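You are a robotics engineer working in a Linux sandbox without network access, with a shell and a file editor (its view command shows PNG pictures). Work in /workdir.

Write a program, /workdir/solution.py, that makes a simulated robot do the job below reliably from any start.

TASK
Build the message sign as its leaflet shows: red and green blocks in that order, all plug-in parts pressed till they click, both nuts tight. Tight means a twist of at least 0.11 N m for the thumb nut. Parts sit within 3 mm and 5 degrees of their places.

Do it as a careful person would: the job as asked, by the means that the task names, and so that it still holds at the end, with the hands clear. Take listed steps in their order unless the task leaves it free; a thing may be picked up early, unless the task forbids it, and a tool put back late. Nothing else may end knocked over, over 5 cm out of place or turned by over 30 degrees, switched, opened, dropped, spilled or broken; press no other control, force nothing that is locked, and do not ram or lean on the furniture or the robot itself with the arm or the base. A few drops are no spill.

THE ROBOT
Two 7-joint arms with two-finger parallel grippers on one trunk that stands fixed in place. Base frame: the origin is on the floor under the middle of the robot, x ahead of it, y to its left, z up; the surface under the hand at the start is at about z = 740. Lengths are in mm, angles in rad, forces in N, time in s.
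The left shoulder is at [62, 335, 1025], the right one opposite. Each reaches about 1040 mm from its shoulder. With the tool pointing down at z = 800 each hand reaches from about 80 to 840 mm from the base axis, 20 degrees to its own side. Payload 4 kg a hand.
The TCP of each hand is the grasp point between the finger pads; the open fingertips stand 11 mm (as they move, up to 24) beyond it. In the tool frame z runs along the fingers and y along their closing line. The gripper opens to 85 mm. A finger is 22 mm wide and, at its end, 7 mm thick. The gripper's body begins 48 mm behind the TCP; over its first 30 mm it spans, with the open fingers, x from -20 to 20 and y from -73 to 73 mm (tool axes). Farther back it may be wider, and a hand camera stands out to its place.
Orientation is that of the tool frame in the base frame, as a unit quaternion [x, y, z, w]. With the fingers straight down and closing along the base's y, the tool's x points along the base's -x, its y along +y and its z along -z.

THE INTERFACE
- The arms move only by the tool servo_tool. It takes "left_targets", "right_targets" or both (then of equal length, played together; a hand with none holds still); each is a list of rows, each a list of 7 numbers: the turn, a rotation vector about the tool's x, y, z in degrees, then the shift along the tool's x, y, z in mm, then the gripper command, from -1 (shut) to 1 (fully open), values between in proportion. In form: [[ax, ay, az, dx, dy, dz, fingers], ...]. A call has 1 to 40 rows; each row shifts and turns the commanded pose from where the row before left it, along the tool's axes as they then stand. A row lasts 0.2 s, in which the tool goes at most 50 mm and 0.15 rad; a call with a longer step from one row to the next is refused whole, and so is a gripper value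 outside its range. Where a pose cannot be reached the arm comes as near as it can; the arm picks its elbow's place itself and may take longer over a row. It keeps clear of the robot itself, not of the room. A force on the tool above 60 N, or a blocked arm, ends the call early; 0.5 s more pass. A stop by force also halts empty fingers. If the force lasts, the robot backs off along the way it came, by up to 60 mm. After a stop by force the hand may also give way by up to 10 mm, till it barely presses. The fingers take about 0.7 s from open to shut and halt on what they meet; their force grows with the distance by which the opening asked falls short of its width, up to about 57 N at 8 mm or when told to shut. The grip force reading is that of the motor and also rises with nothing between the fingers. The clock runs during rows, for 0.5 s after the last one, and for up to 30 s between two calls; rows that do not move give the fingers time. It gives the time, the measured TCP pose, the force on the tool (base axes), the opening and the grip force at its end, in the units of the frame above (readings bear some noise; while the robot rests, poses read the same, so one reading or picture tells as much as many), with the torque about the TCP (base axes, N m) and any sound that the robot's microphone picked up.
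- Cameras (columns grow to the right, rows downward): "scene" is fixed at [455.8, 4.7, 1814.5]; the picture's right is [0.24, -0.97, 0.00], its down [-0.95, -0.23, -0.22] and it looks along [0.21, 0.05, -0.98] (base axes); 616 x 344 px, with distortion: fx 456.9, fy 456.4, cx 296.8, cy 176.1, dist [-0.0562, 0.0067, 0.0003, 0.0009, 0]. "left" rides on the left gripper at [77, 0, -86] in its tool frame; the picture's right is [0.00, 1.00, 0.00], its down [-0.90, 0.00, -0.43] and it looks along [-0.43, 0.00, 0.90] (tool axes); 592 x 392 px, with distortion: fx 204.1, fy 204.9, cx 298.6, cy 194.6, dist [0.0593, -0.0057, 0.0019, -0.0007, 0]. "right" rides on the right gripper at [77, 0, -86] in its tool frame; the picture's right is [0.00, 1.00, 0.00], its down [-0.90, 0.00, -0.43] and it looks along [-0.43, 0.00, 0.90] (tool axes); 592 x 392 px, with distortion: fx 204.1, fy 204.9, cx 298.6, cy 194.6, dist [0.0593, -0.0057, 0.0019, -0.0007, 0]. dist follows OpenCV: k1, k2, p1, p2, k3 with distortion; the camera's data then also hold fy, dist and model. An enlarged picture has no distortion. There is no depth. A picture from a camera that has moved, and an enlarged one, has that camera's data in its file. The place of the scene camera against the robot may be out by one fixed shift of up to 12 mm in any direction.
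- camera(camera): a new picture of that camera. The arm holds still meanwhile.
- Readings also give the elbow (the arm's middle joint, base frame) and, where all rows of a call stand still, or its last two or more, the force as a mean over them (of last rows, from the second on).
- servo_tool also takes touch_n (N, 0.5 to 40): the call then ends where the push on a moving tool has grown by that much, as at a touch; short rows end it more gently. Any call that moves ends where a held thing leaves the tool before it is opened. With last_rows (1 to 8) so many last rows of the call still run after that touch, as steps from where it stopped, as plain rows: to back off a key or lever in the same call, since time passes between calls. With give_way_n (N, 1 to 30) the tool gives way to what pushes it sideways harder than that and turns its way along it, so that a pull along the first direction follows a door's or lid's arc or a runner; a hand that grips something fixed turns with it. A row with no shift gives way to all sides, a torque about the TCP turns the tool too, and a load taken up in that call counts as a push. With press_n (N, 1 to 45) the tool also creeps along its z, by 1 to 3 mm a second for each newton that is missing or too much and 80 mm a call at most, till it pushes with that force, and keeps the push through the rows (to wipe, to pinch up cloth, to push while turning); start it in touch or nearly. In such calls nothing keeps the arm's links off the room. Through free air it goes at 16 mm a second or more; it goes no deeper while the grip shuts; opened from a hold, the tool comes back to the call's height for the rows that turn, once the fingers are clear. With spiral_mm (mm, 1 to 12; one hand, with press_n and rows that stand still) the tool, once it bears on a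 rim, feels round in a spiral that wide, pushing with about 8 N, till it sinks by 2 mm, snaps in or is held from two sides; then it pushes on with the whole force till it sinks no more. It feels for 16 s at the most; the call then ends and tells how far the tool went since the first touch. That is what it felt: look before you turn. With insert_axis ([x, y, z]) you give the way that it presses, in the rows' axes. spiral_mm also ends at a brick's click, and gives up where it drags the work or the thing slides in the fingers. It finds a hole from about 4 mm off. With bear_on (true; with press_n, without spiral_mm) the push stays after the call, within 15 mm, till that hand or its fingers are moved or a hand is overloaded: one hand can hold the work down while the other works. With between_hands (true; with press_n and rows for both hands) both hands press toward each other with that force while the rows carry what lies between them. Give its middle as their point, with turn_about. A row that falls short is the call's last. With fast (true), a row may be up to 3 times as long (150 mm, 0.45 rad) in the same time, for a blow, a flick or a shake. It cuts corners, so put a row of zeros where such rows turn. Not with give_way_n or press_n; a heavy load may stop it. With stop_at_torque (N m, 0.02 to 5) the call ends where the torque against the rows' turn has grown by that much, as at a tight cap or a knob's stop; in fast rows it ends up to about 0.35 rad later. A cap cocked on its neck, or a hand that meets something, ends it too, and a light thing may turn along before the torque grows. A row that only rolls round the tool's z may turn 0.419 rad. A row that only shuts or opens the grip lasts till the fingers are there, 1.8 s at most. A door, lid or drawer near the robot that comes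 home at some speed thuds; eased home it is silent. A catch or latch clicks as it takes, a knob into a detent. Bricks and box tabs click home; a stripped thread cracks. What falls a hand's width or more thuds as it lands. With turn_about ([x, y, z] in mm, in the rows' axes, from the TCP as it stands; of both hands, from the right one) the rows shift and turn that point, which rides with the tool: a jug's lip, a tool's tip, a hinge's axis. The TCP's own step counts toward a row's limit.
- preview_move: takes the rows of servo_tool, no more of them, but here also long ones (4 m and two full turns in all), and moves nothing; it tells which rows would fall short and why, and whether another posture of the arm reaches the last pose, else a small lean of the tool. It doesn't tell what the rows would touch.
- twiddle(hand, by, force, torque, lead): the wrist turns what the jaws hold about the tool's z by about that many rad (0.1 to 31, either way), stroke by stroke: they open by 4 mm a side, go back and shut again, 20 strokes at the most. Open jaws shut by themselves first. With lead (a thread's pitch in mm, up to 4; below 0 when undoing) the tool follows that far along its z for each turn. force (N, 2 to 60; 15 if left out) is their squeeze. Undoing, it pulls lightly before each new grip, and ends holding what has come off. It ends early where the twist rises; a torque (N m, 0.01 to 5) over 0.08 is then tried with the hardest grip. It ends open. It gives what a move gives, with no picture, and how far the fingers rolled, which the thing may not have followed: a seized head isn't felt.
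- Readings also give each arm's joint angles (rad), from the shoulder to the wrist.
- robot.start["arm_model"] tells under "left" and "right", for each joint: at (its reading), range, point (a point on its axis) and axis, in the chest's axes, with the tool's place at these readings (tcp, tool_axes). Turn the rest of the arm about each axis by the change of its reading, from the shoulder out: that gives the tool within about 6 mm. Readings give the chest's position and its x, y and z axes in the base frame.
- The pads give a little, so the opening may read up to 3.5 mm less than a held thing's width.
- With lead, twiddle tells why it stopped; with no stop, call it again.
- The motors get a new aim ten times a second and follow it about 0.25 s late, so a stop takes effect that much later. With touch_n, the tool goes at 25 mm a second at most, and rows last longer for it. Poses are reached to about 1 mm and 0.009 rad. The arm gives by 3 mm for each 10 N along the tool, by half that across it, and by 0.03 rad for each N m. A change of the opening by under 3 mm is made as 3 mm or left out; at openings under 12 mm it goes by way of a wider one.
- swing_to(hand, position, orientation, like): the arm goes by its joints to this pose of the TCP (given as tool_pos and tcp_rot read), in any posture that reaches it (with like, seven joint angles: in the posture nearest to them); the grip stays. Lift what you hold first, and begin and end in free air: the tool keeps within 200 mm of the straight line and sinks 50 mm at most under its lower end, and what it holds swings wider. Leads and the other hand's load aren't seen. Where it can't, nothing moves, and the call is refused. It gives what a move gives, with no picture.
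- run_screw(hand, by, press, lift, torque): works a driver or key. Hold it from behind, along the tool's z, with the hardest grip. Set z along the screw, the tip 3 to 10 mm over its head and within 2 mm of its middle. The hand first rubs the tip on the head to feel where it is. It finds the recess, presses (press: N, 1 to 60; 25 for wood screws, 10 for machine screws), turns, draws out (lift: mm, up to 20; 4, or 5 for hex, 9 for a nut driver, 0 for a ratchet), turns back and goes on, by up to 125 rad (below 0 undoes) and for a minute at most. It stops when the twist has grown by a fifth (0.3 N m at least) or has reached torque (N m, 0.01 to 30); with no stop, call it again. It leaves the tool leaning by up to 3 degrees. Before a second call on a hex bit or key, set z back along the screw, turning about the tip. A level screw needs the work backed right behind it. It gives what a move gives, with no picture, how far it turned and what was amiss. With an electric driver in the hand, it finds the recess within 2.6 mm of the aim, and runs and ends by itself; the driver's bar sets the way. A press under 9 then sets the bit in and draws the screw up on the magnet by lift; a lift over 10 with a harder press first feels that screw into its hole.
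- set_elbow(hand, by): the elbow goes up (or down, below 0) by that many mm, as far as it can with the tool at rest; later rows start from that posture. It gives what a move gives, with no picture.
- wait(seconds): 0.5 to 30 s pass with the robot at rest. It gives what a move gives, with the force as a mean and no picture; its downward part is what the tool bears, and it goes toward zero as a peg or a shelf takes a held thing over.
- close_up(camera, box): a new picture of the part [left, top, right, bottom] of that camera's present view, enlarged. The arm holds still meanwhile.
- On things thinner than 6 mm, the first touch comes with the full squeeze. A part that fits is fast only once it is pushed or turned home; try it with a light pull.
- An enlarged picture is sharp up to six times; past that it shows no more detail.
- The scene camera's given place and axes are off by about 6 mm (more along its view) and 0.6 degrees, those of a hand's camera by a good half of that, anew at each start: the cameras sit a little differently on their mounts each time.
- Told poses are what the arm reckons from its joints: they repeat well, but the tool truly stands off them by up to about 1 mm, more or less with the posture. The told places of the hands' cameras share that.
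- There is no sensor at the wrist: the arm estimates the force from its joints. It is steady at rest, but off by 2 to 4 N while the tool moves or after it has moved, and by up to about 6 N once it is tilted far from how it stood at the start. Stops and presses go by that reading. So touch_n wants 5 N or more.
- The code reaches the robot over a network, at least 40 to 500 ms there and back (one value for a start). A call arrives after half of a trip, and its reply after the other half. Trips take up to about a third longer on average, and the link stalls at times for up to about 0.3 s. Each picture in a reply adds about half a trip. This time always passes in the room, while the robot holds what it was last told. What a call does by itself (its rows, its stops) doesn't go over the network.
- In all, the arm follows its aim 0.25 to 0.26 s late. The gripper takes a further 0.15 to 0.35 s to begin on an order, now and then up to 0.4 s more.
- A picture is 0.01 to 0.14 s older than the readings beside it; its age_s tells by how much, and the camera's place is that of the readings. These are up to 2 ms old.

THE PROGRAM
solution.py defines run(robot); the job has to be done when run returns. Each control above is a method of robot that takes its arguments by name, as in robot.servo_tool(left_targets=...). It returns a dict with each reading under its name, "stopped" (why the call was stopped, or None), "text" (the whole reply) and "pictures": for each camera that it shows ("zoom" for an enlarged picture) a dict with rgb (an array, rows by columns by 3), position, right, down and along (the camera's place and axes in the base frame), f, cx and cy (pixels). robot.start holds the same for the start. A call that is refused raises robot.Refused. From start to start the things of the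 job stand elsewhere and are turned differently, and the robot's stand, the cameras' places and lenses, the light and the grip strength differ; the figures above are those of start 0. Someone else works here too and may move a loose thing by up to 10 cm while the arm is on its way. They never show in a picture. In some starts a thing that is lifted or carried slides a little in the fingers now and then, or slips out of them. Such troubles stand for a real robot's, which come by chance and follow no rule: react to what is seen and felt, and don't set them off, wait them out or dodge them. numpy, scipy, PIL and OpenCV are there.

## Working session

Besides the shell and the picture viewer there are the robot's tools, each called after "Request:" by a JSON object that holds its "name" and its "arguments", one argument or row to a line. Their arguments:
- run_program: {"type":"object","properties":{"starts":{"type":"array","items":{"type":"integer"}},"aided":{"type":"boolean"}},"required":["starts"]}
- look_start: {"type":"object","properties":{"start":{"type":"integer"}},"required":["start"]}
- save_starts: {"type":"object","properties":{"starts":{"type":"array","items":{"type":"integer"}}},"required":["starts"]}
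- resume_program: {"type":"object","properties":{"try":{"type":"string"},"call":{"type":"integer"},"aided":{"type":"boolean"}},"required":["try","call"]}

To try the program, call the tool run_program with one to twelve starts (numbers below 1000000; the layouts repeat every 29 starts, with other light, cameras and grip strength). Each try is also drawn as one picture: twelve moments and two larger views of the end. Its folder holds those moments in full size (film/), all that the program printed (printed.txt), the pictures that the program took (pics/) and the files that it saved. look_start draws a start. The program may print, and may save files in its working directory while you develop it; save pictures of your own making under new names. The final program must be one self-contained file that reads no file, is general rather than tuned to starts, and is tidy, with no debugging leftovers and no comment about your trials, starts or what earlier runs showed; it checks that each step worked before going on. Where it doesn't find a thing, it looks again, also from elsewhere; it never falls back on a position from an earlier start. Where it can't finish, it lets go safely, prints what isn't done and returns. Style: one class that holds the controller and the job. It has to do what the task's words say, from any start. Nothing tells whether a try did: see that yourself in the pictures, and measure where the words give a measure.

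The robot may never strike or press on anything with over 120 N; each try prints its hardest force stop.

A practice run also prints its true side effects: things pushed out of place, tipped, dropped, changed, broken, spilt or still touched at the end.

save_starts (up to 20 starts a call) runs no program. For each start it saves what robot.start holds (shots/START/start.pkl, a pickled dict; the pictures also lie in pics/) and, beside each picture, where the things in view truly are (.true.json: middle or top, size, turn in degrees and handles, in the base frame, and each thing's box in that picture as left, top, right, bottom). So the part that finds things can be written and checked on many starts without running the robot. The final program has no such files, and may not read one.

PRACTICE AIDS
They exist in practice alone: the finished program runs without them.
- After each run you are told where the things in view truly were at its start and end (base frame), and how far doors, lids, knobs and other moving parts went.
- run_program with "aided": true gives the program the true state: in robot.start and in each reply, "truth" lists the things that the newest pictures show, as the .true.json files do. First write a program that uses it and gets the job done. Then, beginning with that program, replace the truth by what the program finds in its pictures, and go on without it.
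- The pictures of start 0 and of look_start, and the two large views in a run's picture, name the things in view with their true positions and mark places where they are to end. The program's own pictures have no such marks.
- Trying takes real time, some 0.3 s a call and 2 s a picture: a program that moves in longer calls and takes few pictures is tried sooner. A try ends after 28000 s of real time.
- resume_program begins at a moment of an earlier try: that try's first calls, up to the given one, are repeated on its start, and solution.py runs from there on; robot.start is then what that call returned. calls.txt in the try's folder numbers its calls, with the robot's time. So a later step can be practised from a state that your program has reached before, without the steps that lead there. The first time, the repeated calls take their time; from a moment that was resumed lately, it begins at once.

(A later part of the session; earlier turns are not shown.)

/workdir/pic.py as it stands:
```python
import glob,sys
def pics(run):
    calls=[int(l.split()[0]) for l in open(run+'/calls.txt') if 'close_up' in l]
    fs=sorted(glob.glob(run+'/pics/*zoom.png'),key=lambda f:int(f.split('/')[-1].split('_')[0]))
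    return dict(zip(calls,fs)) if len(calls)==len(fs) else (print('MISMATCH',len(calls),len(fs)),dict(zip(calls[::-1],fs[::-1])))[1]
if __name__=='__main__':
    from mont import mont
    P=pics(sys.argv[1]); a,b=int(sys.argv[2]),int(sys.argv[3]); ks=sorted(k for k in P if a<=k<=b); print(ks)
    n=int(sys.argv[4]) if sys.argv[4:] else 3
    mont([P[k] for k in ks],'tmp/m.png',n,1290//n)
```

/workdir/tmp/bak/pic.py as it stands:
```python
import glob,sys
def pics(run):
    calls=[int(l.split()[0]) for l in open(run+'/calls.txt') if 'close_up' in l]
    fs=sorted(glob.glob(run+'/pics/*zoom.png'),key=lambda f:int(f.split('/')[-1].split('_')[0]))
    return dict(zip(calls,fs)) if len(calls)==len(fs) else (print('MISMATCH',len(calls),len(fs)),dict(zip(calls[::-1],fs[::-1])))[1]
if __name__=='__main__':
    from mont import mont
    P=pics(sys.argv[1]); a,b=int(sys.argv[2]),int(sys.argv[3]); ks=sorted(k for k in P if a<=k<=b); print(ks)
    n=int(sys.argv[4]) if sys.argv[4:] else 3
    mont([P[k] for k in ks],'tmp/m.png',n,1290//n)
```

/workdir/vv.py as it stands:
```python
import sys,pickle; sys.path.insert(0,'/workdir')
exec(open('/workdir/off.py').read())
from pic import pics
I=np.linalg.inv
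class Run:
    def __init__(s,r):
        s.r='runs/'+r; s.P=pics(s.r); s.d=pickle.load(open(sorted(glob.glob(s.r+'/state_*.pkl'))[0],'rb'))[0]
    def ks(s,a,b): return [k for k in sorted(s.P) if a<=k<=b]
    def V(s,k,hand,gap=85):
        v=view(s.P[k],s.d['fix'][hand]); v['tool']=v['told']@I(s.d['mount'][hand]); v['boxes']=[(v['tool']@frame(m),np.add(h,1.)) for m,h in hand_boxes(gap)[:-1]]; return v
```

View /workdir/runs/069_start131/film.png

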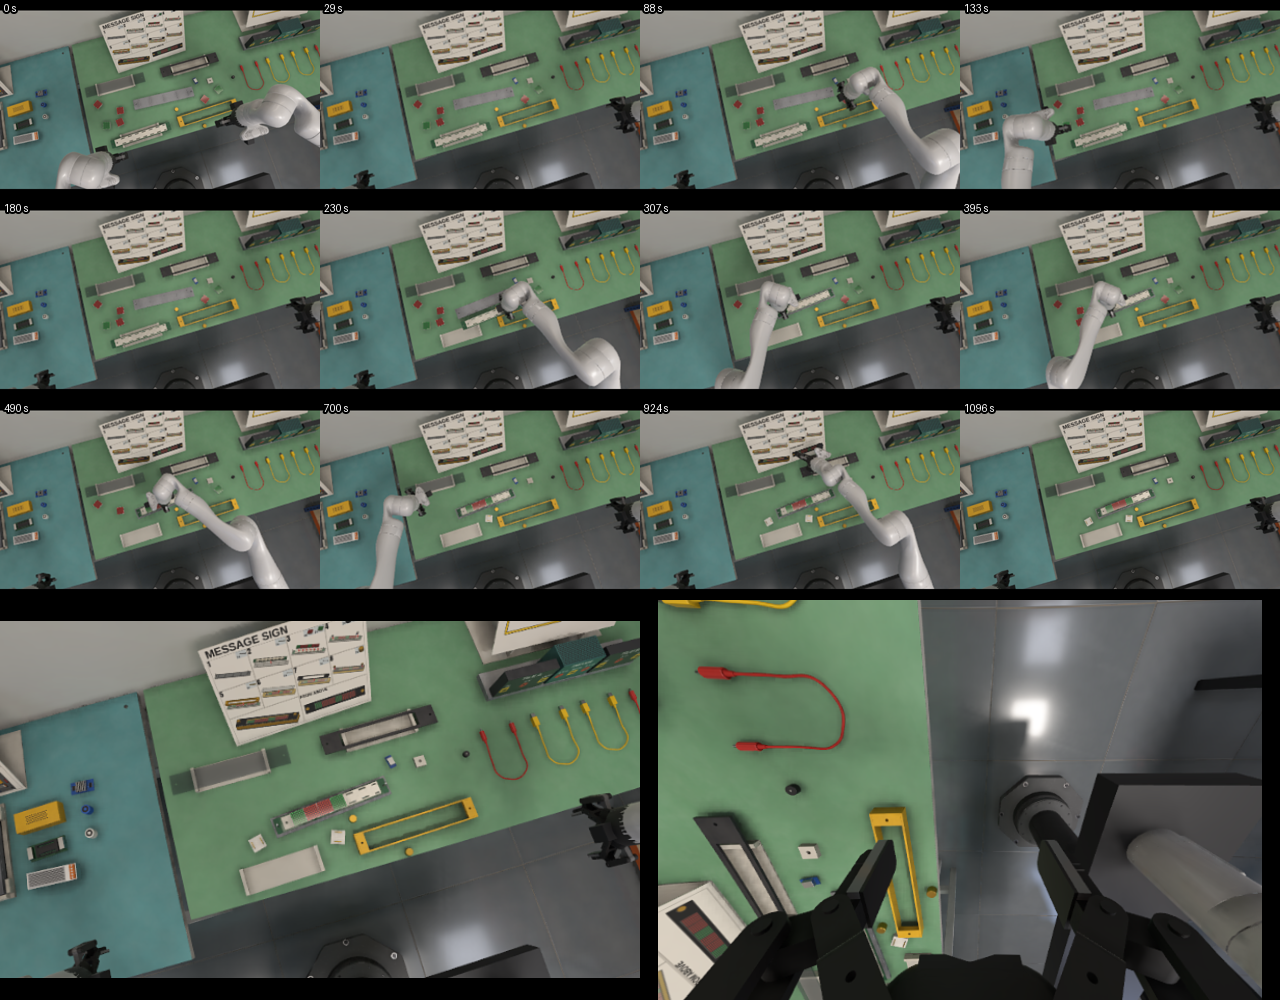

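```bash
cd /workdir && grep -v "rough" runs/069_start138/log.txt | cut -c1-200 | sed -n '7,150p'
```

```text
stock [('surround', 559, -264, 92), ('plate', 726, -58, 90), ('board', 554, 102, 90), ('rest', 554, 102, 90), ('bezel', 882, -251, 94), ('rest', 882, -251, 94), ('window', 869, 136, 101), ('rest', 869
== step plate 0 t 164 call 80
  locate plate 0.77 0.98 [727.6 -59.  739.5] 89.6
  locate plate 0.75 0.97 [727.1 -59.2 739.8] 89.49
pick plate right 8.6 0 [-0.5 -0.1  0.1] None
  taken 0.7 [-0.48 -0.07 -0.  ] [-0.    0.    0.09]
  held 0.99 [ 0.44  0.08 -0.35] [0.02 0.46 0.16] [0.99, 0.99, 0.8, 0.55]
  put plate 2.6 1.5
  locate plate 0.64 0.65 [677.9 -50.1 740. ] 90.42
== step board 0 t 219 call 103
  locate board 0.9 1.0 [553.8 103.  753.9] 89.31
  locate board 0.81 0.9 [553.8 103.  753.8] -90.69
  locate board 0.9 0.99 [554.8 101.6 753.8] 89.22
pick board right 9.2 0 [ 0.7  0.  -0.6] None
  taken 0.88 [-0.16  0.19 -0.01] [-0.    0.04  0.25]
SHORT right stopped in row 2 (right hand): the held thing left the tool; the commanded pose is now the measured one [-0.35 -0.8  -0.24] 0.3348730348385344 113 [0.667, 0.949, 0.079, 1.175, -0.072, 1.01
Trouble: the driver board slipped.
  FALLEN board 0.9 [554.5 102.5 753.7] 89.3 [-0. -0.] spot [555. 102.]
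stock [('surround', 559, -264, 92), ('board', 554, 102, 90), ('rest', 554, 102, 90), ('bezel', 882, -254, 94), ('rest', 882, -254, 94), ('window', 869, 136, 101), ('rest', 869, 136, 101), ('red', 722,
== step board 0 t 305 call 141
  locate board 0.89 0.99 [554.8 102.3 753.9] 89.37
  locate board 0.81 0.89 [554.8 102.3 753.9] -90.63
  locate board 0.9 1.0 [554.3 101.8 753.8] 89.27
pick board right 9.2 0 [-0.2  0.   0.6] None
  taken 0.9 [ 0.07  0.33 -0.01] [-0.    0.04  0.18]
  held 0.9 [-0.2   0.04 -0.39] [-0.01  0.22 -0.03] [0.9, 0.86, 0.71, 0.39]
  sign 0.56 [679.47 -51.71 740.  ] 89.99 [1.37 1.24 0.3 ]
   settle [ 0.49 -0.18  1.28] [ 0.75 -0.15  0.16]
   settle [-0.01  1.12  1.18] [ 0.51 -0.07 -0.01]
lower board right [ 1.29 -0.08 38.98] True False ends [42.3 37.7] [0.23 0.03 0.36] [0.5, -0.6, -0.6]
lower board right [ 0.09  2.02 32.28] True False ends [34.6 31.4] [ 0.39 -0.01  0.06] [-1.3, 1.2, 1.5]
lower board right [ 0.49  0.02 14.78] True False ends [15.5 14.5] [ 0.38 -0.01  0.25] [-0.7, -1.7, 1.3]
lower board right [ 0.29 -0.48 14.68] True False ends [14.4 14.8] [0.31 0.09 0.07] [-0.1, -2.2, -0.5]
  held 0.49 [ 0.15  0.01 -0.06] [-0.    0.11  0.02] [0.49, 0.51, 0.46, 0.42]
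  sign 0.55 [680.28 -51.8  740.  ] 89.63 [1.69 1.23 0.3 ]
lower board right [ 0.05 -0.1  15.04] True False ends [14.7 15.2] [-0.17  0.04  0.13] [0.9, -0.4, 1.2]
lower board right [ 0.55 -0.9  14.94] True False ends [15.6 14.7] [ 0.22  0.18 -0.06] [0.8, -2.8, -0.3]
lower board right [ 0.05 -0.3  14.74] True False ends [16.3 14.1] [0.05 0.09 0.24] [-0.6, -1.6, 0.9]
lower board right [ 0.85 -0.7  14.74] True False ends [16.  14.3] [0.17 0.16 0.13] [0.3, -1.8, -1.2]
  held 0.53 [ 0.25 -0.02 -0.04] [0.   0.12 0.01] [0.53, 0.52, 0.5, 0.44]
  sign 0.56 [681.43 -52.41 740.  ] 89.3 [1.31 1.28 0.3 ]
lower board right [ 0.15 -0.09 15.16] True False ends [16.8 14.5] [ 0.37  0.11 -0.04] [0.5, -2.2, -0.1]
lower board right [ 0.35 -0.69 15.06] True False ends [16.7 14.4] [ 0.18  0.17 -0.05] [0.4, -0.7, 0.8]
lower board right [ 0.85 -0.49 14.96] True False ends [15.9 14.6] [-0.23  0.25  0.13] [0.1, -0.4, 0.8]
lower board right [ 1.05 -0.49 14.76] True False ends [16.4 14.1] [-0.14  0.39  0.12] [0.9, -1.5, -0.3]
  held 0.55 [ 0.22 -0.03 -0.06] [0.   0.17 0.04] [0.55, 0.56, 0.53, 0.47]
  sign 0.42 [681.83 -52.42 740.  ] 89.32 [1.17 0.78 0.3 ]
  locate plate 0.49 0.51 [683.9 -55.9 740. ] 88.21
  sign 0.52 [683.96 -55.55 740.  ] 88.21 [0.56 0.26 0.3 ]
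  held 0.54 [ 0.23 -0.05 -0.03] [0.   0.16 0.03] [0.54, 0.56, 0.5, 0.46]
  sign 0.97 [683.58 -61.07 740.  ] 88.28 [0.36 0.59 0.3 ]
   settle [-0.06 -0.18  0.51] [-0.28  0.17  0.3 ]
lower board right [-0.06  0.32 41.61] True False ends [41.8 41.6] [-0.1   0.17 -0.02] [0.4, 0.0, -0.1]
lower board right [ 0.44 -1.18 41.11] True False ends [40.9 41.2] [0.01 0.16 0.09] [-0.6, -1.3, 0.3]
lower board right [ 0.24 -0.18 38.21] True False ends [37.7 38.4] [-0.09  0.07 -0.03] [1.3, -1.8, 0.0]
lower board right [0.04 0.42 6.31] False False ends [9.3 5.1] [0.29 0.34 0.12] [-2.0, -2.4, 7.3]
Trouble: the driver board slipped.
  FALLEN board 0.92 [599.2 -55.8 755.7] 92.7 [-3.4 14.9] spot [605. -59.]
pick board left 8.3 0 [-0.6 -0.1 -0.5] None
  taken 0.87 [ 0.46 -0.04  0.01] [-0.    0.01  0.18]
SHORT left stopped in row 1 (left hand): the held thing left the tool; the commanded pose is now the measured one [ 0.06 -0.82  0.44] 0.10535976859391598 36 [0.26, 1.215, -0.738, 0.634, 0.473, 1.6, 0.
Trouble: the driver board slipped.
  FALLEN board 0.9 [596.1 -55.3 756.3] 95.9 [-3.  15.8] spot [600. -58.]
pick board left 8.4 0 [-0.3  0.3 -0.4] None
  taken 0.87 [ 0.37 -0.45  0.01] [ 0.    0.01 -0.16]
  held 0.94 [0.05 0.06 0.12] [-0.   -0.09 -0.01] [0.94, 0.92, 0.84, 0.49]
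  put board 0.1 0.2
stock [('surround', 559, -264, 92), ('board', 556, 102, 90), ('rest', 556, 102, 90), ('bezel', 882, -251, 94), ('rest', 882, -251, 94), ('window', 869, 136, 101), ('rest', 869, 136, 101), ('red', 721,
== step board 0 t 696 call 298
  locate board 0.89 0.99 [555.8 101.7 753.9] 89.31
  locate board 0.81 0.88 [555.8 101.7 753.9] -90.7
  locate board 0.9 0.99 [555.3 101.7 753.8] 89.24
pick board right 9.2 0 [ 0.4 -0.   0.2] None
  taken 0.88 [-0.29  0.28 -0.01] [-0.    0.04  0.19]
  held 0.89 [-0.17  0.04 -0.38] [-0.    0.13 -0.03] [0.89, 0.85, 0.71, 0.4]
  sign 0.93 [681.83 -59.41 740.  ] 87.72 [0.28 1.   0.3 ]
   settle [ 1.01 -0.87  0.8 ] [ 0.74 -0.09  0.02]
   settle [0.51 0.33 0.7 ] [ 0.58 -0.09  0.02]
lower board right [ 1.11  0.43 39.  ] True False ends [42.6 37.6] [ 0.18 -0.01  0.11] [0.8, -0.6, -0.2]
lower board right [0.21 0.13 2.5 ] False False ends [3.8 2. ] [-0.22  0.22  0.06] [1.0, 0.2, -0.3]
  CHECK board 1.0 [ 0.86 -0.07  4.74] [ 0.34 -1.96  0.22]
  locate board 0.76 0.61 [682.1 -58.4 752. ] 87.86
  CHECK board 0.99 [0.58 0.06 4.81] [-0.06 -1.61  0.  ]
  locate board 0.71 0.59 [681.  -58.6 752. ] 88.4
  CHECK board 1.0 [ 0.17 -1.13  4.92] [ 0.2  -1.97 -0.45]
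Trouble: the driver board does not show in its place.
  FALLEN board 0.95 [681.8 -58.3 757.9] 88.0 [2.2 0.2] spot [682. -59.]
pick board right 9.4 0 [ 0.  -0.2 -0.3] None
  taken 0.99 [ 0.03  0.67 -0.02] [-0.01  0.03 -0.15]
  held 1.0 [-0.06 -0.04 -0.47] [-0.01  0.1   0.01] [1.0, 0.92, 0.82, 0.37]
  put board -0.3 0.2
stock [('surround', 559, -264, 92), ('board', 556, 102, 90), ('rest', 556, 102, 90), ('bezel', 882, -251, 94), ('rest', 882, -251, 94), ('window', 869, 136, 101), ('rest', 869, 136, 101), ('red', 722,
== step board 0 t 860 call 376
  locate board 0.9 0.99 [557.3 101.4 753.8] 89.47
  locate board 0.81 0.89 [557.3 101.4 753.8] -90.54
  locate board 0.89 0.98 [556.9 100.9 753.9] 89.38
pick board right 9.2 0 [-0.1  0.1 -0.1] None
  taken 0.9 [-0.58  0.21 -0.01] [-0.    0.04  0.25]
  held 0.89 [-0.11  0.02 -0.22] [ 0.01  0.29 -0.  ] [0.89, 0.84, 0.71, 0.37]
  sign 0.84 [682.35 -58.01 740.  ] 87.75 [0.24 0.71 0.3 ]
   settle [ 0.55 -0.56  0.68] [ 0.48 -0.03 -0.09]
   settle [ 0.25 -1.06 -0.52] [ 0.48 -0.03 -0.25]
   settle [-0.15  0.74  0.08] [ 0.08 -0.1  -0.09]
lower board right [ 0.55 -0.36 38.78] True False ends [40.7 38. ] [-0.22  0.13  0.25] [-0.2, 0.7, -0.1]
lower board right [ 0.35 -0.06 27.98] True False ends [29.  27.6] [-0.06  0.12  0.15] [0.8, -1.0, -2.1]
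lower board right [0.15 0.54 2.38] False False ends [3.3 2. ] [-0.01  0.08  0.36] [0.6, 0.0, 0.7]
  CHECK board 1.0 [ 1.29 -0.39  4.85] [ 0.31 -1.97 -0.06]
  locate board 0.77 0.6 [682.9 -56.8 752.1] 87.63
  CHECK board 0.99 [0.36 0.06 4.78] [-0.04 -1.76  0.01]
  locate board 0.7 0.57 [681.5 -56.8 752. ] 88.16
  CHECK board 1.0 [ 0.29 -1.16  5.03] [ 0.18 -1.94 -0.44]
Trouble: the driver board does not show in its place.
  FALLEN board 0.82 [682.4 -56.7 757.7] 87.7 [2.2 0.5] spot [682. -58.]
pick board right 9.4 0 [-0.1 -0.5  0.3] None
  taken 0.98 [ 0.03  0.61 -0.01] [-0.01  0.03  0.25]
SHORT right stopped in row 4 (right hand): the held thing left the tool; the commanded pose is now the measured one [ 38.55 -48.53   0.93] 0.7521517420877152 61 [0.401, 1.094, -0.635, 0.852, 0.565, 1.
Trouble: the driver board slipped.
  FALLEN board 0.91 [626.1   8.8 749.5] 82.2 [ -0.3 -21.5] spot [595.  53.]
pick board right 8.3 0 [-0.3  0.1  0.1] None
  taken 0.93 [-0.42  0.46 -0.  ] [-0.01  0.01  0.04]
  held 0.99 [-0.01  0.17 -0.34] [-0.02  0.31 -0.11] [0.99, 0.93, 0.75, 0.46]
  put board -0.4 0.2
stock [('surround', 556, -264, 92), ('board', 559, 102, 90), ('rest', 559, 102, 90), ('bezel', 879, -254, 94), ('rest', 879, -254, 94), ('window', 869, 136, 101), ('rest', 869, 136, 101), ('red', 722,
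== step board 0 t 1105 call 480
  locate board 0.89 0.99 [558.8 101.1 753.8] 89.27
  locate board 0.81 0.89 [558.8 101.1 753.8] -90.73
  locate board 0.9 0.98 [558.4 100.8 753.9] 89.19
pick board right 9.2 0 [-0.1 -0.   0.1] None
  taken 0.9 [ 0.    0.31 -0.01] [-0.    0.04  0.13]
  held 0.87 [-0.49 -0.02 -4.9 ] [ 0.01 -1.38  0.05] [0.71, 0.84, 0.87, 0.82]
  sign 0.86 [683.77 -56.13 740.  ] 87.57 [0.24 1.21 0.3 ]
lower board right [ 0.35  0.66 39.24] True False ends [40.4 38.8] [0.16 0.17 0.3 ] [1.3, -1.2, -0.1]
lower board right [-0.15 -0.44 13.14] True False ends [15.6 12.2] [-0.19  0.17  0.17] [2.3, 0.3, 1.2]
lower board right [0.25 0.36 5.54] False False ends [5.8 5.5] [ 0.11  0.33 -0.13] [0.4, -1.6, 4.6]
lower board right [0.95 0.46 4.54] False False ends [5.7 4.1] [-0.17  0.26 -0.14] [2.2, 0.1, 3.7]
Trouble: the driver board slipped.
  FALLEN board 0.97 [601.1 -45.3 753.8] 93.0 [-0.  0.] spot [606. -53.]
stock [('surround', 559, -264, 92), ('board', 602, -46, 93), ('rest', 602, -46, 93), ('bezel', 882, -251, 94), ('rest', 882, -251, 94), ('window', 869, 136, 101), ('rest', 869, 136, 101), ('red', 683,
== step board 0 t 1260 call 538
  locate board 0.9 0.99 [601.  -45.6 754.1] 93.0
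  locate board 0.83 0.88 [601.  -45.6 754. ] -87.01
  locate board 0.9 0.98 [600.5 -45.5 754.2] 92.88
pick board left 9.2 0 [ 0.6 -0.3 -0.4] None
  taken 0.97 [ 0.3   0.12 -0.  ] [-0.    0.03 -0.25]
```

View /workdir/runs/069_start138/film.png

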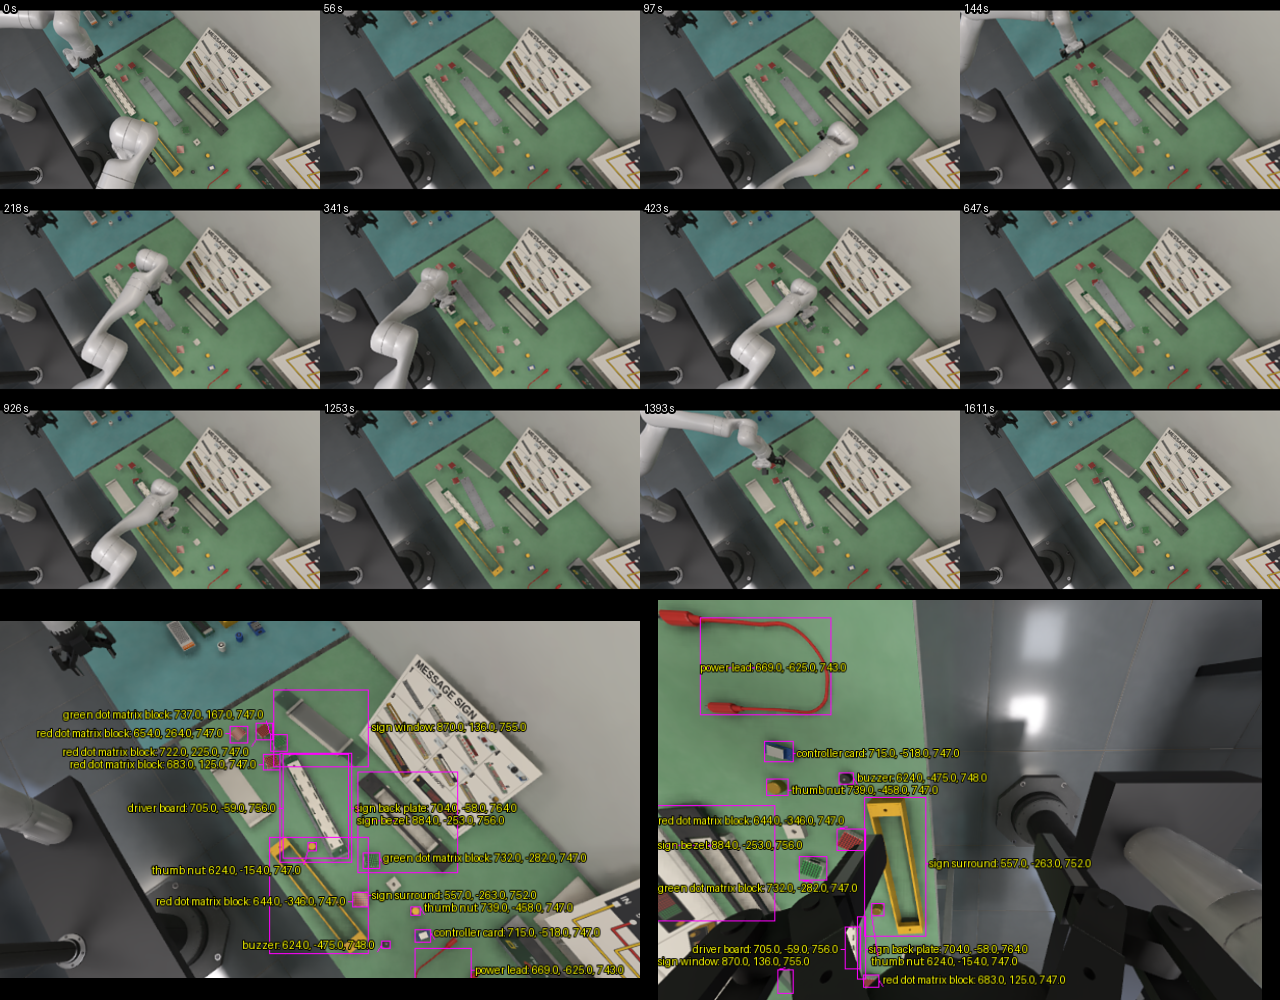

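```bash
cd /workdir && for r in 034 043 048 053 057 069; do cat runs/${r}_*/log.txt runs/${r}_*/printed.txt 2>/dev/null >/dev/null; for d in runs/${r}_*; do f=$d/log.txt; [ -f $f ] || f=$d/printed.txt; n=$(grep -c "slipped" $f); if [ $n -gt 0 ]; then echo "$(basename $d) $(tail -1 $f | cut -c1-12): $(grep "slipped" $f | sed 's/Trouble: the //; s/ slipped.*//' | tr '\n' ',')"; fi; done; done; echo; grep -h "  put " runs/05[3-9]_*/log.txt runs/06*/log.txt | awk '{print $2,$3,$4}' | sort | awk '{a[$1]=a[$1]" "$2"/"$3} END{for(k in a) print k, a[k]}' | cut -c1-600; cat tmp/exp_drop.py; cat tmp/f3.py
```

```text
034_start69 The sign is : Looking again: the window,Looking again: the thumb nut,
043_start103 Stopped. Not: thumb nut,
048_start103 Stopped. Not: surround,
048_start109 The sign is : red block,
048_start114 Stopped. Not: green block,
048_start117 Stopped. Not: driver board,
053_start103 The sign is : window,
053_start114 The sign is : green block,surround,thumb nut,
053_start117 The sign is : red block,
057_start120 The sign is : back plate,green block,red block,red block,red block,
057_start130 Stopped. Not: window,
069_start131 Stopped. Not: green block,red block,red block,
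069_start135 The sign is : red block,surround,
069_start137 The sign is : green block,thumb nut,
069_start138 Stopped. Not: driver board,driver board,driver board,driver board,driver board,

window  -0.1/0.0
nut  -0.1/0.1 -0.2/0.2 -0.3/0.4 -0.4/0.2 -0.4/0.5 -1.4/0.4 -6.6/0.3 0.1/0.3 0.1/0.3 0.2/0.3 0.4/0.1 2.7/0.4
board  -0.2/0.3 -0.3/0.2 -0.4/0.2 0.1/0.2 0.2/0.4 0.5/0.3 0.9/0.1
red  -0.0/0.1 -0.0/0.3 -0.0/0.3 -0.1/0.1 -0.1/0.4 -0.1/0.4 -0.1/0.4 -0.2/0.1 -0.2/0.2 -0.2/0.2 -0.2/0.2 -0.2/0.3 -0.3/0.2 -0.3/0.2 -0.4/0.0 -0.4/0.3 -0.7/0.3 0.0/0.1 0.0/0.1 0.0/0.5 0.1/0.1 0.1/0.2 0.1/0.3 0.2/0.2 0.2/0.2 0.3/0.2 0.3/0.2 0.3/0.2 0.3/0.3 0.4/0.1 0.4/0.1 0.4/0.2 0.4/0.2 0.5/0.2 0.6/0.1 0.6/0.3 0.6/0.3 0.7/0.1 14.1/0.5 14.4/0.5 21.2/0.7 21.4/0.9 3.4/0.6 3.7/0.4 3.9/0.1 3.9/0.2 6.9/1.3 8.8/0.9
plate  -0.1/0.6 -0.2/0.5 -0.3/0.4 -0.3/0.5 -0.4/0.4 -0.5/0.7 -0.6/0.4 -0.8/0.6 -0.9/0.6 -1.9/0.2 0.3/0.7 0.7/1.0 0.8/1.0 15.8/0.8 2.6/1.5 8.4/0.8
card  -0.0/0.2 -0.0/0.2 -0.0/0.3 -0.1/0.1 -0.1/0.1 -0.1/0.3 -0.1/0.4 -0.1/0.4 -0.2/0.3 -0.6/0.2 0.0/0.1 0.0/0.2 0.0/0.3 0.0/0.3 0.1/0.1 0.1/0.5 0.3/0.3
holder  -0.0/0.2 0.1/0.4 0.3/0.2
green  -0.0/0.2 -0.0/0.4 -0.1/0.1 -0.2/0.1 -0.2/0.2 -0.6/0.2 -1.1/0.1 -2.4/0.2 -2.6/0.2 -3.2/0.2 -3.3/0.1 0.1/0.1 0.2/0.2 0.3/0.1 0.3/0.4 0.5/0.3 0.5/0.4
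buzzer  -0.0/0.5 -0.1/0.5 -0.2/0.2 -0.2/0.3 -0.7/0.4 -0.8/0.2 -2.5/0.4 -3.9/0.2 -4.2/0.2 -4.2/0.3 0.3/0.1 0.3/0.2 0.4/0.4 0.5/0.2 8.3/0.3

import pickle as _pk
_carry,_find=Job.carry,Job.find_fallen
TIMES=1
def carry(self,hand,pose):
    kind=self.held[hand].kind; key=(len(self.built),); D=self.__dict__.setdefault('D',{})
    rng=self.__dict__.setdefault('rng',np.random.default_rng(int(self.now['clock']*1000)%9973))
    if D.get(key,0)<TIMES+(kind=='nut') and not self.fallen and kind not in SKIP:
        D[key]=D.get(key,0)+1
        self.park(HANDS[hand=='left']); self.rise(hand,CRUISE)
        goal=self.raised(hand,pose@np.linalg.inv(self.hold[hand]),CRUISE); a=self.aim[hand]
        roll=np.degrees(self.now[hand+'_joint angles'][6])*self.roll_sign[hand]-self.winding(hand,goal)+self.bearing(hand,goal)-self.bearing(hand,a)
        rows,_=self.rows_to(hand,a,goal,45,roll); n=int(rng.integers(1,min(7,len(rows))+1)); rows=rows[:n]
        for r in rows[-2:]: r[6]=min(1,(self.gap+14)/42.5-1)
        self.now=self.robot.servo_tool(**{hand+'_targets':rows}); self.aim[hand]=self.measured(hand); self.fingers[hand]=rows[-1][6]
        print('INJECT',kind,n); self.lose(hand)
    _carry(self,hand,pose)
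def find(self,kind,spot):
    n=self.robot.count; views=[]; shoot=self.shoot
    def keep(*a,**k): v=shoot(*a,**k); views.append(v); return v
    self.shoot=keep
    try: r=_find(self,kind,spot)
    finally: del self.shoot
    T=self.robot.truth; T=T.get('things',T) if isinstance(T,dict) else T
    w={'card':'controller','nut':'thumb'}.get(kind,kind); T=[t for t in T or [] if w in t['name'] and 'holder' not in t['name']]
    T=sorted(T,key=lambda t:np.linalg.norm(np.subtract(t['centre'][:2],spot[:2,3])))[:2]
    print('  TRUTH',[(t['centre'],t['size']) for t in T],'found mid',r and apply(r.pose,(0,0,PARTS[r.kind]['size'][2]/2)).round(1))
    others=[t.pose for t in self.things if t.kind==kind]+[self.seat(kind,x) for b,x in self.built if b==kind]
    _pk.dump((kind,spot,[{k:v for k,v in w.items()} for w in views],others,T),open(f'fall_{n}.pkl','wb'))
    return r
Job.carry,Job.find_fallen=carry,find
SKIP=('holder','plate','board','red','green','buzzer','card')
from vv import *
ims=[]
for f in sys.argv[1:]:
    kind,spot,views,others,T=pickle.load(open(f,'rb'))
    for v in views:
        im=np.ascontiguousarray(v['rgb']).copy(); im=cv2.resize(im,(500,330)); cv2.putText(im,f[5:]+' '+kind,(3,14),0,.5,(255,255,0),1); ims.append(im)
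    ims+= [ims[0]*0]*(-len(ims)%3)
cv2.imwrite('tmp/m.png',np.vstack([np.hstack(ims[i:i+3]) for i in range(0,len(ims),3)])[...,::-1])
```

```bash
cd /workdir && cat vv.py tmp/job.py tmp/f1.py; ls runs/069_start131/pics | tail -150 | tr '\n' ' ' | cut -c1-900; grep -n "close_up" runs/069_start131/calls.txt | sed -n '60,110p' | cut -c1-70 | tr '\n' ';' | cut -c1-1500; ls runs/*/fall_*.pkl | wc -l
```

```text
import sys,pickle; sys.path.insert(0,'/workdir')
exec(open('/workdir/off.py').read())
from pic import pics
I=np.linalg.inv
class Run:
    def __init__(s,r):
        s.r='runs/'+r; s.P=pics(s.r); s.d=pickle.load(open(sorted(glob.glob(s.r+'/state_*.pkl'))[0],'rb'))[0]
    def ks(s,a,b): return [k for k in sorted(s.P) if a<=k<=b]
    def V(s,k,hand,gap=85):
        v=view(s.P[k],s.d['fix'][hand]); v['tool']=v['told']@I(s.d['mount'][hand]); v['boxes']=[(v['tool']@frame(m),np.add(h,1.)) for m,h in hand_boxes(gap)[:-1]]; return v
import sys,pickle,builtins,glob,os
src=open('/workdir/solution.py').read()
exec(src); print=builtins.print
np.set_printoptions(suppress=True,precision=2,linewidth=170)
def job(f):
    d,things,plate,left=pickle.load(open(f,'rb')); j=Job.__new__(Job); j.__dict__.update(d); j.things=[Thing(k,p) for k,p,_ in things]; j.plate=Thing('plate',plate); j.pulled={}; j.held={}; j.fallen=None; return j
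from vv import *
import time
fs=sys.argv[1:]
ims=[]
for f in fs:
    kind,spot,views,others,T=pickle.load(open(f,'rb'))
    spot=level(*spot[:2,3],TABLE,yaw_of(spot))
    t=time.time()
    def allowed(places): return np.min([np.linalg.norm(places[...,:2]-o[:2,3],axis=2) for o in others],0,initial=np.inf)>0.7*PARTS[kind]['size'][0]
    pose,ag=locate_askew(kind,views,spot,115,allowed)
    print(f,kind,round(ag,2),'mid',apply(pose,(0,0,PARTS[kind]['size'][2]/2)).round(1),round(yaw_of(pose),1),(pose[2,:2]*57.3).round(1),[(t['centre'],t.get('turn')) for t in T],round(time.time()-t,1))
    for v in views:
        im=np.ascontiguousarray(v['rgb']).copy()
        for p in project(v,apply(pose,PARTS[kind]['edges'][::3,:3])): cv2.circle(im,(int(p[0]),int(p[1])),1,(255,0,255),-1)
        ims.append(cv2.resize(im,(500,int(500*im.shape[0]/im.shape[1]))))
h=max(i.shape[0] for i in ims); ims=[np.pad(i,((0,h-i.shape[0]),(0,0),(0,0))) for i in ims]
ims+= [ims[0]*0]*(-len(ims)%3)
cv2.imwrite('tmp/m.png',np.vstack([np.hstack(ims[i:i+3]) for i in range(0,len(ims),3)])[...,::-1])
243_zoom.json 243_zoom.png 260_zoom.json 260_zoom.png 265_zoom.json 265_zoom.png 269_zoom.json 269_zoom.png 274_zoom.json 274_zoom.png 290_zoom.json 290_zoom.png 294_zoom.json 294_zoom.png 298_zoom.json 298_zoom.png 304_zoom.json 304_zoom.png 324_zoom.json 324_zoom.png 328_zoom.json 328_zoom.png 333_zoom.json 333_zoom.png 338_zoom.json 338_zoom.png 347_zoom.json 347_zoom.png 355_zoom.json 355_zoom.png 359_zoom.json 359_zoom.png 365_zoom.json 365_zoom.png 367_zoom.json 367_zoom.png 369_zoom.json 369_zoom.png 372_zoom.json 372_zoom.png 374_zoom.json 374_zoom.png 376_zoom.json 376_zoom.png 378_zoom.json 378_zoom.png 383_zoom.json 383_zoom.png 385_zoom.json 385_zoom.png 387_zoom.json 387_zoom.png 391_zoom.json 391_zoom.png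 395_zoom.json 395_zoom.png 400_zoom.json 400_zoom.png 406_zoom.json 406_zoom.png 408_zoom.json 408_zoom.png 410_zoom.json 410_zoom.png 416_zoom.json 416_zoom.png 418_zoom.
236:236 470.8 s close_up;241:241 479.3 s close_up;256:256 501.0 s close_up;260:260 506.2 s close_up;264:264 513.0 s close_up;269:269 521.8 s close_up;288:288 563.1 s close_up;292:292 568.7 s close_up;296:296 573.8 s close_up;301:301 580.2 s close_up;310:310 592.5 s close_up;317:317 608.9 s close_up;321:321 614.2 s close_up;327:327 622.9 s close_up;329:329 626.1 s close_up;331:331 628.0 s close_up;333:333 661.1 s close_up;335:335 663.1 s close_up;337:337 665.0 s close_up;339:339 667.4 s close_up;344:344 676.7 s close_up;346:346 678.6 s close_up;348:348 680.5 s close_up;351:351 701.7 s close_up;355:355 712.7 s close_up;360:360 719.8 s close_up;366:366 729.1 s close_up;368:368 732.0 s close_up;370:370 735.5 s close_up;375:375 775.8 s close_up;377:377 777.7 s close_up;379:379 779.6 s close_up;381:381 781.4 s close_up;385:385 788.5 s close_up;387:387 790.5 s close_up;389:389 792.4 s close_up;394:394 818.5 s close_up;398:398 827.7 s close_up;402:402 835.1 s close_up;405:405 838.2 s close_up;407:407 840.9 s close_up;409:409 843.6 s close_up;411:411 877.6 s close_up;413:413 879.6 s close_up;415:415 881.5 s close_up;417:417 883.3 s close_up;421:421 892.7 s close_up;423:423 894.6 s close_up;425:425 897.3 s close_up;431:431 924.6 s close_up;434:434 929.2 s close_up;
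46
```

```bash
cd /workdir && cat pic.py off.py | head -50; cat runs/069_start131/pics/365_zoom.json | cut -c1-600; sed -n '326,332p' runs/069_start131/calls.txt | cut -c1-200; ls runs/069_start131/pics/*zoom.png | wc -l; grep -c close_up runs/069_start131/calls.txt
```

```text
import glob,sys
def pics(run):
    calls=[int(l.split()[0]) for l in open(run+'/calls.txt') if 'close_up' in l]
    fs=sorted(glob.glob(run+'/pics/*zoom.png'),key=lambda f:int(f.split('/')[-1].split('_')[0]))
    return dict(zip(calls,fs)) if len(calls)==len(fs) else (print('MISMATCH',len(calls),len(fs)),dict(zip(calls[::-1],fs[::-1])))[1]
if __name__=='__main__':
    from mont import mont
    P=pics(sys.argv[1]); a,b=int(sys.argv[2]),int(sys.argv[3]); ks=sorted(k for k in P if a<=k<=b); print(ks)
    n=int(sys.argv[4]) if sys.argv[4:] else 3
    mont([P[k] for k in ks],'tmp/m.png',n,1290//n)
exec(open('/workdir/p1_geom.py').read()+open('/workdir/p2_vision.py').read()+open('/workdir/p2b_survey.py').read())
import glob,json,time
from dev import load,grid as gridim,edges as edges1d
from mont import mont
np.set_printoptions(suppress=True,precision=2,linewidth=170)
def view(f,fix=np.eye(4)):
    p=load(f); p['told']=told_pose(p); p['pose']=p['told']@fix; return p
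def show(p): return np.r_[p[:3,3],yaw_and_lean(p@frame((0,0,0),DOWN))[0],yaw_and_lean(p@frame((0,0,0),DOWN))[1]]
def draw(v,part,pose):
    im=np.ascontiguousarray(v['rgb'][:,:,::-1]).copy()
    l,n=silhouette(v,part["edges"],pose)
    for x,y in project(v,apply(pose,l)):
        if 0<=x<im.shape[1]-1 and 0<=y<im.shape[0]-1: im[int(round(y)),int(round(x))]=(255,0,255)
    return im
def ortho(v,pose,w,h,res):
    X=np.arange(-w/2,w/2+1e-6,res);Y=np.arange(h/2,-h/2-1e-6,-res)
    P=apply(pose,np.dstack([*np.meshgrid(X,Y),np.zeros((len(Y),len(X)))]))
    return sample(v,v['rgb'],P)[0]
import pickle
def boxed(v,hand,fix=np.eye(4),gap=85):
    st=pickle.load(open('/workdir/shots/0/start.pkl','rb'))
    mount=np.linalg.inv(frame(st[hand+'_tool_pos'],Rotation.from_quat(st[hand+'_tcp_rot']).as_matrix()))@told_pose(st['pictures'][hand])
    v['tool']=v['told']@np.linalg.inv(mount); v['pose']=v['told']@fix
    v['boxes']=[(v['tool']@frame(m),np.add(h,1.)) for m,h in hand_boxes(gap)[:-1]]; return v
{"position": [722.2, -23.9, 1008.1], "right": [0.596, -0.8, 0.0697], "down": [-0.7954, -0.5763, 0.1877], "along": [-0.1101, -0.1673, -0.9797], "f": 297.9, "cx": 296.4, "cy": 176.7, "age_s": 0.039}
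326 622.7 s swing_to
327 622.9 s close_up
328 625.8 s servo_tool
329 626.1 s close_up
330 627.7 s servo_tool
331 628.0 s close_up
332 660.9 s servo_tool
131
131
```

```bash
cd /workdir && python3 pic.py runs/069_start131 327 331 3 && cp tmp/m.png tmp/m1.png && python3 pic.py runs/069_start131 366 370 3 && python3 -c "
import cv2,numpy as np
a,b=cv2.imread('tmp/m1.png'),cv2.imread('tmp/m.png'); cv2.imwrite('tmp/m.png',np.vstack([a,b]))"
```

```text
[327, 329, 331]
[366, 368, 370]
```

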